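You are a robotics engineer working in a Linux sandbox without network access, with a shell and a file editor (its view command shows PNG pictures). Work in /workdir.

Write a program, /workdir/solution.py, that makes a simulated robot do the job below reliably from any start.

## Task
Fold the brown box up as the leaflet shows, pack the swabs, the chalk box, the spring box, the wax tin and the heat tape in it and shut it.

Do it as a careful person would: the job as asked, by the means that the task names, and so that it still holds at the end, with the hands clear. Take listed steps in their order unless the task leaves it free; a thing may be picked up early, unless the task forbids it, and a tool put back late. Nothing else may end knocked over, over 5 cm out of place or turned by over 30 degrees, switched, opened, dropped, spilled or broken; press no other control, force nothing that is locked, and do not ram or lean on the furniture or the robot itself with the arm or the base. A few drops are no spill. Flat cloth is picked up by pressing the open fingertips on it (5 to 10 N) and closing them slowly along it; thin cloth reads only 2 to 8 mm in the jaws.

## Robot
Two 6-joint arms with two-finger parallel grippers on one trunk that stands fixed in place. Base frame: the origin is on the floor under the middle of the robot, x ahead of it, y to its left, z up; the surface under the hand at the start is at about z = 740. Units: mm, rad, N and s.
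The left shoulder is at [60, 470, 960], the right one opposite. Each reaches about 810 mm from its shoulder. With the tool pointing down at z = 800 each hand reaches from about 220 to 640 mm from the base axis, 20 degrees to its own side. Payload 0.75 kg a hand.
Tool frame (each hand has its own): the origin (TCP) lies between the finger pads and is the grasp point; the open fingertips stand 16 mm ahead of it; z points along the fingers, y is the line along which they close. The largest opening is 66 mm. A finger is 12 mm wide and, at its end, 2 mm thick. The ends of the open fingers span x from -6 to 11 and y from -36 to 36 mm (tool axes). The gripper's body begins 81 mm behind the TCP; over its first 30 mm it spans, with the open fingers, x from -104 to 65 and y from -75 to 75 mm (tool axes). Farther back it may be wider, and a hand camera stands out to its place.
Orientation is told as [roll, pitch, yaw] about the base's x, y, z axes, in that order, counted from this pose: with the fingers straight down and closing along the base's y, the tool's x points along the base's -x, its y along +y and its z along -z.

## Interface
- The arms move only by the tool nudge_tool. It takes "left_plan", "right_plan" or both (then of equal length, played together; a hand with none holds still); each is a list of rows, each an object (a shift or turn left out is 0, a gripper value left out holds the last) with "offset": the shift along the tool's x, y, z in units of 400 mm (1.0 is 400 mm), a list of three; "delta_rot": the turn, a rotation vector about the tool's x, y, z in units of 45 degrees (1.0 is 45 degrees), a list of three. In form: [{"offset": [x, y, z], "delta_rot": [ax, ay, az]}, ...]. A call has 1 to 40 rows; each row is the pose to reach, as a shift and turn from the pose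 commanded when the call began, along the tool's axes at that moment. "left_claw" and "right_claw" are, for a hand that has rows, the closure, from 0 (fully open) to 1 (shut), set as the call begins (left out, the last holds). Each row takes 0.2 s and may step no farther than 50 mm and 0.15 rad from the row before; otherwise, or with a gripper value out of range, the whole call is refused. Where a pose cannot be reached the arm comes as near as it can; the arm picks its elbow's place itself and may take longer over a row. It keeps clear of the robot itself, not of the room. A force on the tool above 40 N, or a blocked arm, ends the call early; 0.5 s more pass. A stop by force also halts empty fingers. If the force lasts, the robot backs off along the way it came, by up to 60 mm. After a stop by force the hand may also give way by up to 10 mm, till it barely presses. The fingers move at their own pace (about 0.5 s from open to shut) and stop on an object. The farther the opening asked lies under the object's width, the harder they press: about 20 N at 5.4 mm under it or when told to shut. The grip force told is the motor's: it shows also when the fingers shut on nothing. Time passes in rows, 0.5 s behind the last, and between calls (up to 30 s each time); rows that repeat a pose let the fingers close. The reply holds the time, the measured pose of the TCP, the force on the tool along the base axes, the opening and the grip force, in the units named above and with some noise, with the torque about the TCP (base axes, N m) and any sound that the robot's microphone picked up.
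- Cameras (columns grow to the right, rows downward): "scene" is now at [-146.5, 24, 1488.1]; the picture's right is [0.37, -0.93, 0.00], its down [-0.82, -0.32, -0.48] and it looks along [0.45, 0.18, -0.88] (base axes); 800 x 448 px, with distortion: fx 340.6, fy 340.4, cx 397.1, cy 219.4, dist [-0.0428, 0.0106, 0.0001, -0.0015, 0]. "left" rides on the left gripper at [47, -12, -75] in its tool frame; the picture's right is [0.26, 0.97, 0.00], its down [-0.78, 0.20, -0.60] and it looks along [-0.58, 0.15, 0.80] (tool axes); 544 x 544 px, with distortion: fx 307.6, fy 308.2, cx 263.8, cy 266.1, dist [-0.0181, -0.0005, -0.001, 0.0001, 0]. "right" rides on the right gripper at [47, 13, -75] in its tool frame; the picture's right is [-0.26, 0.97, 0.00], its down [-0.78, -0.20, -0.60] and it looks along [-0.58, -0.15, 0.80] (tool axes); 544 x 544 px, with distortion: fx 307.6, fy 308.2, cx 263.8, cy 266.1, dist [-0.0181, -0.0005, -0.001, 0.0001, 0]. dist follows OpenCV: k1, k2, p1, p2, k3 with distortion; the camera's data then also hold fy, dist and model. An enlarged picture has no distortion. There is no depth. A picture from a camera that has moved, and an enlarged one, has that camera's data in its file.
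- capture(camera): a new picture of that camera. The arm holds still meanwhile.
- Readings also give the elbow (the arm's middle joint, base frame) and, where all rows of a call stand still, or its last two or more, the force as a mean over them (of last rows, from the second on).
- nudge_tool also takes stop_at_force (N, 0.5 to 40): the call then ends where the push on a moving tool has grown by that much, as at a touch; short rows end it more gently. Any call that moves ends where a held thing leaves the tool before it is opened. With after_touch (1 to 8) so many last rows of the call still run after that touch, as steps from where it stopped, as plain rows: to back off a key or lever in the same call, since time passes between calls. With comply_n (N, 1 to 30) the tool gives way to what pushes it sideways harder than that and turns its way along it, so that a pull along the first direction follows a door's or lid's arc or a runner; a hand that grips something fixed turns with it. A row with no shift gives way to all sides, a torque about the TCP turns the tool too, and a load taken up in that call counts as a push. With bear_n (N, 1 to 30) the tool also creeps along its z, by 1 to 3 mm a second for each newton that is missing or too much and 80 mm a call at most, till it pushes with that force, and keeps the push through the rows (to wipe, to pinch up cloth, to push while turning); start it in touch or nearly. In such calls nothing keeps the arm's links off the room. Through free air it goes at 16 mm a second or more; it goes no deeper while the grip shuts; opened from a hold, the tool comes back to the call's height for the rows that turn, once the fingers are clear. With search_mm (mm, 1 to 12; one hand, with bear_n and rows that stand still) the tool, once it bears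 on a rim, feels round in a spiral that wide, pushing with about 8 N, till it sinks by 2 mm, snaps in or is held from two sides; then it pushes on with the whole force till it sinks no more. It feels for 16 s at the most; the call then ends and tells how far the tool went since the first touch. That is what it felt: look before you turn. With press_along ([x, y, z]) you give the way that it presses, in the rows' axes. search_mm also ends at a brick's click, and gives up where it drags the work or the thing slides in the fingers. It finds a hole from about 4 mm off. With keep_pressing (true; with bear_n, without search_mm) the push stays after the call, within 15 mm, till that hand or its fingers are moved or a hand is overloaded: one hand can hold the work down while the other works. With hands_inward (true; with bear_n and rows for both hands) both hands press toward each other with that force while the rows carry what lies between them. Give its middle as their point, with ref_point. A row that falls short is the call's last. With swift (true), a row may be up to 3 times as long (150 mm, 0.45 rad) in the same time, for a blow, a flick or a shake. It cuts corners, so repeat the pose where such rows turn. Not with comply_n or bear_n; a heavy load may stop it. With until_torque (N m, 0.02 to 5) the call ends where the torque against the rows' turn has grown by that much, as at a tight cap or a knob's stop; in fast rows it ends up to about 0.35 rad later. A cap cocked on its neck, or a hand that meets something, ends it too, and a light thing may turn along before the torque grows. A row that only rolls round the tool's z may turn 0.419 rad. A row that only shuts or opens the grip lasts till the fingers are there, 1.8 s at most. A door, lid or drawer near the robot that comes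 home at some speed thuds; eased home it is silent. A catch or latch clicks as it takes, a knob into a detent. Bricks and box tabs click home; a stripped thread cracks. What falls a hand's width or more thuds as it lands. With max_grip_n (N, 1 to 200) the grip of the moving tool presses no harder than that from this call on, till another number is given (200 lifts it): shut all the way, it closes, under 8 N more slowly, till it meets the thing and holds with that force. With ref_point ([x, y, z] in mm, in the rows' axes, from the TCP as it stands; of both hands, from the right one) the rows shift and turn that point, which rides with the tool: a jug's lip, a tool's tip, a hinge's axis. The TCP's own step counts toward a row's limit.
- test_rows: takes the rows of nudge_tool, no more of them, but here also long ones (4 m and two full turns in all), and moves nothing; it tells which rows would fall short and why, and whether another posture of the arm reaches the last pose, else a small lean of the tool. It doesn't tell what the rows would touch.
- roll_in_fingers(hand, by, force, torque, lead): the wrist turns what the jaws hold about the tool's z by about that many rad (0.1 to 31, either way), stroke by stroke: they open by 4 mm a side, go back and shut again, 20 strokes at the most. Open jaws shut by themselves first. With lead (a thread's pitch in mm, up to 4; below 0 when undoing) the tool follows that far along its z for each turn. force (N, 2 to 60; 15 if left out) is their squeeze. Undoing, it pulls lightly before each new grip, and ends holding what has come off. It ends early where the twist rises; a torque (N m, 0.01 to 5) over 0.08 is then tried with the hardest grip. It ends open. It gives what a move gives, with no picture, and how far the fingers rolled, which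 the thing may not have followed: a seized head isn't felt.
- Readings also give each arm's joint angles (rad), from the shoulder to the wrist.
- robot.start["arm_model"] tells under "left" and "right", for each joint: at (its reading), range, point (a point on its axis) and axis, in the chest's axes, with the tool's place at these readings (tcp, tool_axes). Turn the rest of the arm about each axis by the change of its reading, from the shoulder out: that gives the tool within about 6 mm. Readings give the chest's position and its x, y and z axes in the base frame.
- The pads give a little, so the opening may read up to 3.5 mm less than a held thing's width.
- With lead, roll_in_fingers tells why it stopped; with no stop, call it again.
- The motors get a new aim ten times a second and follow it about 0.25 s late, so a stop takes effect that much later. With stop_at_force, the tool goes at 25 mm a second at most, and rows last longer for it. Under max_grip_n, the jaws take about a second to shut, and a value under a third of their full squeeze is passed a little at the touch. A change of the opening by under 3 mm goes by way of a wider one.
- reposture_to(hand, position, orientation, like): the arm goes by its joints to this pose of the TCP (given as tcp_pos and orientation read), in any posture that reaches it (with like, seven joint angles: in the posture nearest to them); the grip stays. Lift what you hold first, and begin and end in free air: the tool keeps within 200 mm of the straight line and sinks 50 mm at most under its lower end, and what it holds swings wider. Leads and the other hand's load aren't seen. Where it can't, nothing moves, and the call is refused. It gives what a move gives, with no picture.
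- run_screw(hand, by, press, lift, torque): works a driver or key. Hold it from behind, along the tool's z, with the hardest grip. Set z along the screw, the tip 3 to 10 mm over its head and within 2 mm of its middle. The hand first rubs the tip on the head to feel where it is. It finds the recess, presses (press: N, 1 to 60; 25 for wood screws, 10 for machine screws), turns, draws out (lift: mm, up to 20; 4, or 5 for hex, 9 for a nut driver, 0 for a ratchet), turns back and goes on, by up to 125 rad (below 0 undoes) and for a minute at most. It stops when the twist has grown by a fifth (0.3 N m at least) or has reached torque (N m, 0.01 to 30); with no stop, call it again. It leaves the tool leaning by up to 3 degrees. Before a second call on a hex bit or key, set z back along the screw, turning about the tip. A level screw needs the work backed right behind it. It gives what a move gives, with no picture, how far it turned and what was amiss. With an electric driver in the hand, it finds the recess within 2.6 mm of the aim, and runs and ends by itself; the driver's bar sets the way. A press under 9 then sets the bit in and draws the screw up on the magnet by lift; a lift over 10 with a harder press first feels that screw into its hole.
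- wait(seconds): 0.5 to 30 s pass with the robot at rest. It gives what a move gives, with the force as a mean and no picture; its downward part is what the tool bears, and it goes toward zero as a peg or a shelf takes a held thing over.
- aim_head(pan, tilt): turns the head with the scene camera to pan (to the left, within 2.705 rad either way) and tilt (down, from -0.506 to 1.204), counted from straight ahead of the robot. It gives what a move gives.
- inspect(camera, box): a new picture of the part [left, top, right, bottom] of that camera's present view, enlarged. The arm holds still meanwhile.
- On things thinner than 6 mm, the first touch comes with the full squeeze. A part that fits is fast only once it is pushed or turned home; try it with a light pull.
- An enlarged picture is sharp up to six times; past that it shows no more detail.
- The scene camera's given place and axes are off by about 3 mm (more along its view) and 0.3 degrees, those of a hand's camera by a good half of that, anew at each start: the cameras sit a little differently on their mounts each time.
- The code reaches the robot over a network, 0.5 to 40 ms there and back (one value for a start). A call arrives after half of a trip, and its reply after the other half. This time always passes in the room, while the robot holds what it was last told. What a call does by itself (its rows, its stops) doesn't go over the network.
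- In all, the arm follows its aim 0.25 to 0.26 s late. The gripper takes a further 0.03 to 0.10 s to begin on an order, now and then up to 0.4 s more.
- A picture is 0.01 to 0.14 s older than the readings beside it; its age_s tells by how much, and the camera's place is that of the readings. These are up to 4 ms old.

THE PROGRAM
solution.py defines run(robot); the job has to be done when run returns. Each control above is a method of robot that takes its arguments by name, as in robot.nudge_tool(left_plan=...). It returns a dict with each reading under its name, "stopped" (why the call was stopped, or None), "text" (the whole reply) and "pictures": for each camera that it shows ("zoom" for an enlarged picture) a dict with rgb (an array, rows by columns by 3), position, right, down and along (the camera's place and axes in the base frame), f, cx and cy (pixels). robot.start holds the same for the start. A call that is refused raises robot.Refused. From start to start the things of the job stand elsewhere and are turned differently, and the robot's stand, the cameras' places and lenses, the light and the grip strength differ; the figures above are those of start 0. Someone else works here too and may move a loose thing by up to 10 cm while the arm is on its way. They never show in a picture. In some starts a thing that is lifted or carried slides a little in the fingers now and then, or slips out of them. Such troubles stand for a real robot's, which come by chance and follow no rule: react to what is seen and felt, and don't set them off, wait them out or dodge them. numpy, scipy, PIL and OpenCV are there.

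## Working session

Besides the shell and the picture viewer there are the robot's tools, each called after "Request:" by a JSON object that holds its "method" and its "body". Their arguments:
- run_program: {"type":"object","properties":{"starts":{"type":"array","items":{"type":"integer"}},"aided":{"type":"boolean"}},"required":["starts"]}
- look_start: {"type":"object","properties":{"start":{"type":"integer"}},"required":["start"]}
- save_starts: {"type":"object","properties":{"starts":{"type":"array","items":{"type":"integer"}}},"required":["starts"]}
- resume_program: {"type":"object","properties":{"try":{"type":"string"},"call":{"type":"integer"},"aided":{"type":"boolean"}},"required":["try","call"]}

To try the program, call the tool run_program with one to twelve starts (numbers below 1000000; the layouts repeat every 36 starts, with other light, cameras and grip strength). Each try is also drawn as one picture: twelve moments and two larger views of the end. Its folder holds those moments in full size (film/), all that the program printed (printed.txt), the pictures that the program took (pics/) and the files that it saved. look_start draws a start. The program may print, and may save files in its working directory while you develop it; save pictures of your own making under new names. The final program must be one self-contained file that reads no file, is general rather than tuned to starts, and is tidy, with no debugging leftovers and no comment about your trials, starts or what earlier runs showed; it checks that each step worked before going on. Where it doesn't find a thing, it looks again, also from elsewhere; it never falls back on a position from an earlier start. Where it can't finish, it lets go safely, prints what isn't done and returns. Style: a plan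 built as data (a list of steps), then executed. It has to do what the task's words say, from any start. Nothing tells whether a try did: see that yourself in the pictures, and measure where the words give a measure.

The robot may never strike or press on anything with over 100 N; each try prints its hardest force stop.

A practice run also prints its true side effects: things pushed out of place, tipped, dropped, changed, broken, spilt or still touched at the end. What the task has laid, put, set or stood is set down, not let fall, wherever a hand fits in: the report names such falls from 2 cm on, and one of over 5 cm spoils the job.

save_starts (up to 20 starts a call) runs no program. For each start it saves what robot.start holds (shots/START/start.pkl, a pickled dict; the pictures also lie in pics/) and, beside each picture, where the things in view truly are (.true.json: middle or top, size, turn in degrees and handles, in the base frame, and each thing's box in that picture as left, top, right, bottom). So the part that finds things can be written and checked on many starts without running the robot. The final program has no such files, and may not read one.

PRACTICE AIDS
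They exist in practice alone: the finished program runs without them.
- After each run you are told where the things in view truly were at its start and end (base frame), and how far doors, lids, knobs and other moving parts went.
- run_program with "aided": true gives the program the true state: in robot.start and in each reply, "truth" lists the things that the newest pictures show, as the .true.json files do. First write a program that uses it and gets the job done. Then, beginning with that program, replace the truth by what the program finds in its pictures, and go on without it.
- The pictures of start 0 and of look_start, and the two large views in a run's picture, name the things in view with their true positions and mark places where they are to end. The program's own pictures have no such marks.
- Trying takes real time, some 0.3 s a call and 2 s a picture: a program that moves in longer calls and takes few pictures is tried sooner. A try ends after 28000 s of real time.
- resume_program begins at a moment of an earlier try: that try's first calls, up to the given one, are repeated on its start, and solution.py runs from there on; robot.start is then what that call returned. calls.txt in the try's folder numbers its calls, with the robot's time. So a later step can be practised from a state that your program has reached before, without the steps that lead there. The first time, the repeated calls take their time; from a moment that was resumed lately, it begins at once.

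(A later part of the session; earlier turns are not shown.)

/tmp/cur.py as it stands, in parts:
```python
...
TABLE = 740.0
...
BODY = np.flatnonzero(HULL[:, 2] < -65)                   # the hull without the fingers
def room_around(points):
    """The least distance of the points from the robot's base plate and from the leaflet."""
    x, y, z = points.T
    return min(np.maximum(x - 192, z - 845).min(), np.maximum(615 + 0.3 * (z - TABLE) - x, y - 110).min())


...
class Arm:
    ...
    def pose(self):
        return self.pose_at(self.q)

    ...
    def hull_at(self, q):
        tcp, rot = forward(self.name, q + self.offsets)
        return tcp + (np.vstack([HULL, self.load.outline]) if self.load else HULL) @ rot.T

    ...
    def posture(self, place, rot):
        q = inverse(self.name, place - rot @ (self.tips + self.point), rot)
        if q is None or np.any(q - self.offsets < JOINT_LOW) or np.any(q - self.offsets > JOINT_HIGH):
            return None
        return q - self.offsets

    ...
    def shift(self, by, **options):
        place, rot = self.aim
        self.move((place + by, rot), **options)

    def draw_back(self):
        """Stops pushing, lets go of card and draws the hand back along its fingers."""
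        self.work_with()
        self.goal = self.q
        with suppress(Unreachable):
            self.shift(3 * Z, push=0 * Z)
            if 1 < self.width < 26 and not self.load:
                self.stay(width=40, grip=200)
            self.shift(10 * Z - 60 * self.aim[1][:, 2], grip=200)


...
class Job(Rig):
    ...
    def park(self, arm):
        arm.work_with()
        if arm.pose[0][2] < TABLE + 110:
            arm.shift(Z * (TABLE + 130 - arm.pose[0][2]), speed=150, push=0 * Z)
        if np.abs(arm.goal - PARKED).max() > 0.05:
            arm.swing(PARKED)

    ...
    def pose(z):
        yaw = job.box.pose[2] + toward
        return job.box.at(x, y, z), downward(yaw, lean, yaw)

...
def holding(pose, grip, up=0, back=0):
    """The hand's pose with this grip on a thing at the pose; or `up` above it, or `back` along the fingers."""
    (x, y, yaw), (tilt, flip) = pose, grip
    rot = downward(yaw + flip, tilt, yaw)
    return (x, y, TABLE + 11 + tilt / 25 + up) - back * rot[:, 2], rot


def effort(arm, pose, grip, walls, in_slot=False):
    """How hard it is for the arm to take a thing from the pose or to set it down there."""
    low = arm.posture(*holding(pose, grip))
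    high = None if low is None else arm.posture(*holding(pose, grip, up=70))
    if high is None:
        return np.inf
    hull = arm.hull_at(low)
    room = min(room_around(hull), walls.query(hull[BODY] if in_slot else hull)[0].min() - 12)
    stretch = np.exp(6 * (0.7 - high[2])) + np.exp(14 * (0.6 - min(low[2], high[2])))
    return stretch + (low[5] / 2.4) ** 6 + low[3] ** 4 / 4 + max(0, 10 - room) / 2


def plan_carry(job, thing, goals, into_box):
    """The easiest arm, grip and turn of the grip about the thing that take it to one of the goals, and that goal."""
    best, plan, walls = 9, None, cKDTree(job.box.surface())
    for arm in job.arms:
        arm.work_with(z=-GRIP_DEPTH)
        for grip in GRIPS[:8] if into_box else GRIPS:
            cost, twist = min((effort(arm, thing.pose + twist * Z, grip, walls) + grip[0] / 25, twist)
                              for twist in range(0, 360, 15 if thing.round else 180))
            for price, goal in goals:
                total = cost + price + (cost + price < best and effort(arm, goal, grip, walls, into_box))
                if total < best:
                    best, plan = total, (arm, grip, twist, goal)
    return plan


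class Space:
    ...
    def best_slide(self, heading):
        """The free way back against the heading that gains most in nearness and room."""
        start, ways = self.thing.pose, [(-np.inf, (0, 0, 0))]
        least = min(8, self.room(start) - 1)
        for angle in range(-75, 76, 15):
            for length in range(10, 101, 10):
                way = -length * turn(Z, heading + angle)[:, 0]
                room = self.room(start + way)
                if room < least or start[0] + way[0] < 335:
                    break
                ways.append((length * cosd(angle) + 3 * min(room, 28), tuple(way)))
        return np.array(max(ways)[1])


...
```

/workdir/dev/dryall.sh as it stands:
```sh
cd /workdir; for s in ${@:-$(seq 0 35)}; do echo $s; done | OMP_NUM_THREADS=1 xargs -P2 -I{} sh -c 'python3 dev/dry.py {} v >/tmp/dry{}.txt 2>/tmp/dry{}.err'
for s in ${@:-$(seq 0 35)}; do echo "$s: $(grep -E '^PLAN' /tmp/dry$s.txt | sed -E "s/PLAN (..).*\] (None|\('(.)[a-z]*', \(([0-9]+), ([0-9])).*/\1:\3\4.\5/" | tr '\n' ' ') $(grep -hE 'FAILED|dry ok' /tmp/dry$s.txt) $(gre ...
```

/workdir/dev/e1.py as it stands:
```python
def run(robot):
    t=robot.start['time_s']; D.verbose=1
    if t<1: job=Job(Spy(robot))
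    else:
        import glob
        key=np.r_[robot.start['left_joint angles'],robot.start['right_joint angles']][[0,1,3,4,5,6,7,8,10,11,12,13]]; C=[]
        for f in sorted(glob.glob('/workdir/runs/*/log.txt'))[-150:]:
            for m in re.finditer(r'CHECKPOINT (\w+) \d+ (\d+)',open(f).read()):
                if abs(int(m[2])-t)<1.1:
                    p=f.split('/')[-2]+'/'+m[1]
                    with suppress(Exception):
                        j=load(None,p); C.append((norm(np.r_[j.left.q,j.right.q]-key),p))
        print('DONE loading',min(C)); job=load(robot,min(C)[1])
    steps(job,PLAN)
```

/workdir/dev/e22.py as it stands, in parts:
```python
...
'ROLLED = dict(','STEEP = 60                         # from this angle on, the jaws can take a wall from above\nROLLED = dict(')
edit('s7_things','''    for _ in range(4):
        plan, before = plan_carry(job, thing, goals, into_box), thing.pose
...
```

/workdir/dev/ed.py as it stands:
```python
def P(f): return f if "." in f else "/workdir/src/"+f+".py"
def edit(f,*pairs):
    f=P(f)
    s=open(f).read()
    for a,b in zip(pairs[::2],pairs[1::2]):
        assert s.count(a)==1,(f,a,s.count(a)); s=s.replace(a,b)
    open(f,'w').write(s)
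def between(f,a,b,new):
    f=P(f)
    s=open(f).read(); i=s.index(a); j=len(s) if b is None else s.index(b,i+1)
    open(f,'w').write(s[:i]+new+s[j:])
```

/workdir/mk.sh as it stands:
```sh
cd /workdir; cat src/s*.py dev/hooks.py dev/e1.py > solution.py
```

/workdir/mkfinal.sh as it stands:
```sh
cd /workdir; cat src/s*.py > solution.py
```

```bash
cd /workdir/dev && sed -i "s/out.getvalue().split('\\\\n')\[0\]/out.getvalue()/" dry3v.py; for s in 1098 1474; do python dry3v.py $s $((s+1)) /tmp/cur.py 2>&1 | cut -c1-700; done
```

```text
[ 59.  69.  22. -22. 106. 125.] [ 57.  64.  43. -21.  90. 130.] ['pack', 'sd', 'set_down', 'move', 'pn']
[ 59.  68.  19. -22. 110. 124.] [ 59.  68.  23. -22. 106. 125.] ['stand_back', 'park', 'shift', 'move', 'pn']
[ 59.  68.  23. -22. 106. 125.] [ 59.  68.  23. -22. 106. 125.] ['stand_back', 'draw_back', 'shift', 'move', 'pn']
[ 59.  68.  18. -23. 111. 123.] [ 59.  68.  23. -22. 106. 125.] ['stand_back', 'park', 'shift', 'move', 'pn']
[ 59.  68.  22. -22. 107. 125.] [ 59.  68.  22. -22. 107. 125.] ['stand_back', 'draw_back', 'shift', 'move', 'pn']
[ 59.  68.  19. -22. 110. 124.] [ 59.  68.  22. -22. 107. 125.] ['stand_back', 'park', 'shift', 'move', 'pn']
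[ 59.  68.  22. -22. 107. 125.] [ 59.  68.  22. -22. 107. 125.] ['stand_back', 'draw_back', 'shift', 'move', 'pn']
[ 59.  68.  19. -22. 110. 123.] [ 59.  68.  22. -22. 107. 125.] ['stand_back', 'park', 'shift', 'move', 'pn']
1098 18 FAIL 4 0 Could not pack the wax tin: the right hand cannot reach [413. -54. 821.].
Could not pack the wax tin: the right hand cannot reach [415. -62. 841.].
Could not pack the wax tin: the right hand cannot reach [415. -62. 847.].
Could not pack the wax tin: the right hand cannot reach [415. -62. 841.].
Could not pack the wax tin: the right hand cannot reach [415. -62. 842.].
 5 he[441. -15.]:l22 sw[526. 130.]:l12 ch[459. 206.]:l22 sp[287. 135.]:l12 wa[556.  10.]:None wa[556.  10.]:l37 MOVED wa[610.  -6.]:None MOVED wa[551. -11.]:r30
1474 34 FAIL 34 0 Could not pack the swabs: there is no way to pack the swabs.
Could not pack the swabs: there is no way to pack the swabs.
Could not pack the swabs: there is no way to pack the swabs.
Could not pack the swabs: there is no way to pack the swabs.
Could not pack the swabs: there is no way to pack the swabs.
 5 he[466.  67.]:l12 ch[413. -27.]:r37 wa[289. -36.]:l0 sp[563. -68.]:None MOVED sp[486. -36.]:l30 sw[375. 172.]:l12 MOVED sw[325. 104.]:None sw[325. 104.]:None wa[284. 224.]:l0 sw[324. 101.]:None sw[324. 101.]:None wa[285. 227.]:l0 sw[325. 101.]:None sw[325. 101.]:None wa[285. 227.]:l0 sw[325. 101.]:None sw[325. 101.]:None wa[285. 227.]:l0 sw[325. 101.]:None sw[325. 101.]:None wa[285. 227.]:l0 sw[324. 102.]:None sw[324. 102.]:None wa[285. 227.]:l0 sw[324. 101.]:None sw[324. 101.]:None wa[285. 227.]:l0 sw[325. 101.]:None sw[325. 101.]:None wa[285. 227.]:l0 sw[325. 101.]:None sw[325. 101.]:None wa[285. 227.]:l0 sw[324. 101.]:None sw[324. 101.]:None wa[285. 227.]:l0 sw[325. 102.]:None sw[325. 
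```

```bash
cd /workdir/dev && python - <<'E'
from ed import *
edit('s7_things','''start[0] + way[0] < 335:''','''start[0] + way[0] < min(335, start[0]):''')
between('s7_things','''    low = arm.posture(*holding(pose, grip))''','def plan_carry','''    postures = []
    for up, back in ((0, 0), (70, 0), (0, 75)):
        postures.append(arm.posture(*holding(pose, grip, up, back)))
        if postures[-1] is None:
            return np.inf
    low, high, behind = postures
    hull = arm.hull_at(low)
    room = min(room_around(hull), walls.query(hull[BODY] if in_slot else hull)[0].min() - 12)
    stretch = np.exp(6 * (0.7 - high[2])) + np.exp(14 * (0.6 - min(q[2] for q in postures)))
    twist = (low[5] / 2.4) ** 6 + max(abs(low[3]), abs(behind[3])) ** 4 / 4
    return stretch + twist + max(0, 10 - room) / 2


''')
edit('s4_job','''            arm.shift(Z * (TABLE + 130 - arm.pose[0][2]), speed=150, push=0 * Z)''','''            with suppress(Unreachable):
                arm.shift(Z * (TABLE + 130 - arm.pose[0][2]), speed=150, push=0 * Z)''')
E
cat ../src/s*.py > /tmp/cur.py; export OMP_NUM_THREADS=1; for s in 1098 1474 1018 1126; do python dry3v.py $s $((s+1)) /tmp/cur.py 2>&1 | cut -c1-400; done; (timeout 540 python dry3.py 2000 2280 /tmp/cur.py > /tmp/m0.txt 2>&1 & timeout 540 python dry3.py 2280 2560 /tmp/cur.py > /tmp/m1.txt 2>&1; wait); cat /tmp/m0.txt /tmp/m1.txt | awk '{n++;c+=$4;s+=$5}END{print n,c/n,s/n}';  cat /tmp/m0.txt /tmp/m1.txt | awk 'NF>5{print}' | sed 's/Could not //' | cut -c1-240
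```

```text
1098 18 ok 6 1
1474 34 ok 9 2
1018 10 ok 6 1
1126 10 ok 6 2
443 7.36343 0.629797
```

```bash
cd /workdir && sed -n 95,175p runs/100_start209/calls.txt | awk '{printf "%s %.1f %s; ",$1,$2-p,substr($4,1,4); p=$2}'; echo; grep -l "force on the tool" runs/0[89]*/log.txt; grep -h -B7 "^!!.*force on the tool" runs/0[89]*/log.txt | cut -c1-130 | head -60
```

```text
95 154.7 nudg; 96 2.2 nudg; 97 1.5 nudg; 98 3.5 nudg; 99 0.1 insp; 100 3.2 nudg; 101 0.0 insp; 102 0.1 capt; 103 3.0 nudg; 104 1.5 nudg; 105 1.0 nudg; 106 3.1 nudg; 107 1.8 nudg; 108 0.0 insp; 109 0.1 capt; 110 3.5 nudg; 111 0.0 insp; 112 0.1 capt; 113 2.2 nudg; 114 1.8 nudg; 115 0.9 nudg; 116 0.9 nudg; 117 1.5 nudg; 118 1.4 nudg; 119 2.3 nudg; 120 1.5 wait; 121 0.9 nudg; 122 1.6 nudg; 123 1.7 nudg; 124 0.0 insp; 125 0.1 capt; 126 2.1 nudg; 127 1.8 nudg; 128 0.9 nudg; 129 0.9 nudg; 130 1.5 nudg; 131 1.1 nudg; 132 2.4 nudg; 133 1.5 wait; 134 1.5 nudg; 135 1.6 nudg; 136 1.7 nudg; 137 0.0 insp; 138 0.1 capt; 139 1.7 nudg; 140 1.7 nudg; 141 1.5 nudg; 142 1.2 nudg; 143 4.7 nudg; 144 1.5 wait; 145 1.4 nudg; 146 1.4 nudg; 147 1.4 nudg; 148 0.8 nudg; 149 1.1 nudg; 150 2.4 nudg; 151 1.1 nudg; 152 2.4 nudg; 153 0.7 repo; 154 1.5 nudg; 155 1.8 nudg; 156 0.7 repo; 157 4.1 nudg; 158 0.0 insp; 159 2.8 nudg; 160 0.1 insp; 161 0.1 capt; 162 2.9 nudg; 163 1.6 nudg; 164 0.9 nudg; 165 2.1 nudg; 166 1.8 nudg; 167 0.0 insp; 168 0.1 capt; 169 3.6 nudg; 170 0.1 insp; 171 0.1 capt; 172 2.3 nudg; 173 1.7 nudg; 174 1.5 nudg; 175 1.5 nudg; 
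runs/081_start10/log.txt
runs/081_start11/log.txt
runs/081_start13/log.txt
runs/082_start10/log.txt
runs/084_start15/log.txt
runs/084_start16/log.txt
runs/085_start22/log.txt
runs/087_start29/log.txt
runs/095_start1005/log.txt
runs/095_start110/log.txt
409 676 raise_front+18 l e [9.9 2.9 3.2] z76.5 w 65.9 F [-12  15   4] B418,-213,741,-1 t0 FW=88 WT=6 IW=5
411 681 raise_front+20 l e [ 1.1 -1.2  0.4] z35.0 w 65.9 F [ 2 -2  4] B418,-213,741,-1 t0 FW=46 WT=1 IW=1
412 683 raise_front+21 l e [ 1.6 -1.2  3.3] z62.9 w 65.9 F [ 11 -10  -8] B418,-213,741,-1 t0 
414 683 track [ 415.  -212.3   -0.1] fw=46/46 wt=0/1 [375  11] [122   6] | B418,-213,741,-1 t0 
415 686 raise_front+24 l e [1.2 0.1 2. ] z111.6 w 65.9 F [11 -5 -6] B418,-213,741,-1 t0 
CHECKPOINT c12 415 686 B418,-213,741,-1 t0 nS=90 fS=88 FW=46 nF=90 fF=90 nB=91 fB=91
416 687 slide_box+11 r e [ 0.  -0.   0.2] z5.5 w 35.8 F [ 0  0 13] B418,-213,741,-1 t0 
!! 417 stopped in row 21 (right hand): the force on the tool passed its limit at 40 N (the readin []
--
263 462 track [377.5 -37.7   0.8]  [277  31] | B386,-36,741,1 t0 
264 464 hover+3 l e [ 0.3  1.  -0.5] z99.5 w 49.9 F [ 5 -2 -6] B386,-36,741,1 t0 
266 464 track [377.5 -38.3   0.7] fw=42/43 wt=2/1 iw=1/1 [302  11] [27  8] | B386,-36,741,1 t0 
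267 467 roll_front+14 l e [ 0.5  0.  -0.3] z51.8 w 49.9 F [-6  5  4] B386,-36,741,1 t0 
268 470 roll_front+15 l e [2.3 0.9 0.5] z84.2 w 49.2 F [-8 10  3] B386,-36,741,1 t0 FW=91 WT=10 IW=8
269 473 roll_front+16 l e [ 2.3 -1.2  1.6] z44.5 w 49.9 F [-6 10  6] B386,-36,741,1 t0 WT=89 IW=12 fF=93
270 475 roll_front+18 l e [-3.6 -2.8 -2.9] z11.4 w 50.8 F [-1 -1  7] B386,-36,741,1 t0 WT=98 IW=58
!! 271 stopped in row 2 (right hand): the force on the tool passed its limit at 40 N (the reading []
--
288 505 pin+12 r e [-0.6  1.3  0. ] z9.9 w 35.6 F [-7 -5  4] B389,-33,742,0 t0 
289 506 pin+12 r e [-0.3  0.2  0.3] z5.2 w 35.6 F [ 1 -1 20] B389,-33,741,0 t0 
290 509 hover+3 l e [-0.1 -0.3 -0.2] z99.8 w 49.7 F [2 0 4] B389,-33,741,0 t0 
292 509 track [380.5 -35.1  -0.1] fw=53/52 wt=44/52 iw=2/39 [438  83] [0 0] | B389,-33,741,0 t0 
293 512 roll_front+14 l e [ 1.  -0.2  0.3] z75.0 w 49.7 F [-6  6  3] B389,-33,741,0 t0 
294 514 roll_front+15 l e [-2.4 -5.1  4.6] z73.9 w 49.7 F [-8 10  6] B389,-33,741,0 t0 FW=61 WT=68 IW=41
295 517 roll_front+16 l e [-1.7 -4.5 15.1] z57.9 w 51.1 F [-14  17  24] B389,-33,741,0 t0 FW=57 WT=80 IW=37 nF=94 fF=96
!! 296 stopped in row 4 (left hand): the force on the tool passed its limit at 40 N (the readings []
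--
373 638 pin+12 r e [ 1.6 -0.4  0.4] z5.2 w 36.3 F [ 3  2 18] B392,-37,741,-4 t0 
374 640 hover+3 l e [ 0.5  1.3 -0.6] z99.4 w 49.7 F [2 0 4] B392,-37,741,-4 t0 
376 640 track [382.8 -39.4  -3.8] fw=49/48 wt=-16/9 iw=54/28 [272  16] [0 0] | B392,-37,741,-4 t0 
377 643 roll_front+14 l e [-0.2 -0.6  0.8] z73.6 w 49.7 F [-7  6  4] B392,-37,741,-4 t0 
378 646 roll_front+15 l e [-1.2 -2.2  1. ] z74.3 w 49.7 F [-8  9  2] B392,-37,741,-4 t0 FW=84 WT=26 IW=41 nF=93
379 649 roll_front+16 l e [-3.2 -6.   3.6] z46.5 w 50.1 F [-4  7  6] B392,-37,741,-4 t0 FW=91 WT=44 IW=59 nF=110 fF=106
380 651 roll_front+18 l e [-3.6  3.3 -8.4] z5.8 w 50.6 F [-7  6  4] B392,-37,741,-4 t0 FW=89 WT=81 IW=85 nF=90 fF=90
!! 381 stopped in row 1 (right hand): the force on the tool passed its limit at 40 N (the reading []
--
409 699 lift_off+1 r e [-0.9 -3.3 -8.9] z91.1 w 36.1 F [ 1  0 -8] B393,-38,741,-5 t0 IW=29
410 702 seat_tabs+15 r e [ 0.8  0.2 -0.1] z99.9 w 0.0 F [-3 -8  2] B393,-39,741,-5 t0 
411 704 hover+3 r e [ 3.4 -3.4  5.3] z85.3 w 0.0 F [ -7 -25   7] B386,-37,741,-11 t0 FW=85 WT=-5 IW=23
413 704 track [378.6 -38.3 -11.1]  [130   3] [31 25] | B386,-37,741,-11 t0 
414 706 hover+3 r e [ 0.1 -1.4  5.7] z85.7 w 0.0 F [ -9 -25  10] B384,-32,741,-15 t0 WT=-7
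416 706 track [377.  -33.5 -15. ]  [128  16] [36 24] | B384,-32,741,-15 t0 
417 708 seat_tabs+17 r e [-9.2  9.8 27.7] z85.7 w 0.0 F [-10 -12  26] B381,-25,742,-20 t0 FW=88 IW=19
!! 418 stopped in row 4 (right hand): the force on the tool passed its limit at 41 N (the reading []
--
267 476 hover+3 l e [1.1 1.4 0.1] z100.1 w 49.8 F [ 8 -5 -5] B380,-35,741,0 t0 
269 476 track [380.6 -38.3  -0.8] fw=42/44 wt=-1/1 iw=4/1 [297   8] [23  1] | B380,-35,741,0 t0 
270 478 roll_front+14 l e [-1.2  0.8 -1.3] z51.9 w 49.8 F [-4  4  3] B380,-35,741,0 t0 
271 479 roll_front+14 l e [-0.3  0.2 -1. ] z52.1 w 49.8 F [-7  5  4] B380,-35,741,0 t0 
272 482 roll_front+15 l e [1.5 1.4 0.5] z84.0 w 49.3 F [-8 11  3] B380,-35,741,0 t0 FW=90 WT=9 IW=7
273 485 roll_front+16 l e [ 2.1 -0.7  1.2] z44.0 w 49.8 F [-6 11  6] B380,-35,741,0 t0 WT=91 IW=12 nF=93 fF=93
274 487 roll_front+18 l e [-3.1 -4.  -1.8] z12.4 w 51.0 F [-6  2  7] B380,-35,741,0 t0 WT=98 IW=58
!! 275 stopped in row 2 (right hand): the force on the tool passed its limit at 40 N (the reading []
--
416 687 run+8 r e [ 0.2 -0.1  0.1] z5.4 w 35.8 F [ 0  0 12] B418,-213,741,-1 t0 nS=90 fS=88 FW=46 nF=90 fF=90 nB=91 fB=91
!! 417 stopped in row 5 (right hand): the force on the tool passed its limit at 40 N (the reading []
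--
284 511 track [382.7 -41.6   1.9] fw=41/43 wt=1/1 iw=3/1 [269   8] [32  3] | B388,-42,741,2 t0 
285 514 curl_front+13 l e [-1.8  0.6  0.5] z52.3 w 50.0 F [-6  5  5] o15 B388,-42,741,2 t0 
286 515 curl_front+13 l e [ 0.4 -0.2 -1.5] z50.3 w 50.0 F [-8  5  4] o15 B388,-42,741,2 t0 
```

```bash
cd /workdir && sh mk.sh && sh dev/dryall.sh 28 0 && sh mkfinal.sh && cp solution.py dev/final_v4.py && python -m pyflakes solution.py 2>&1 | head; awk 'length>125' solution.py | wc -l
```

```text
28: wa:l0.0 ch:r37.0 sp:. sp:l0.1 sw:l12.0 ch:l22.0 sp:l22.0 wa:l30.0 he:l0.0  dry ok 1016 s 0 views 
0: wa:l12.0 sp:r37.0 sw:l12.0 ch:l22.1 sp:l22.0 wa:l30.0 he:l12.0  dry ok 963 s 0 views 
python3.13: No module named pyflakes
0
```

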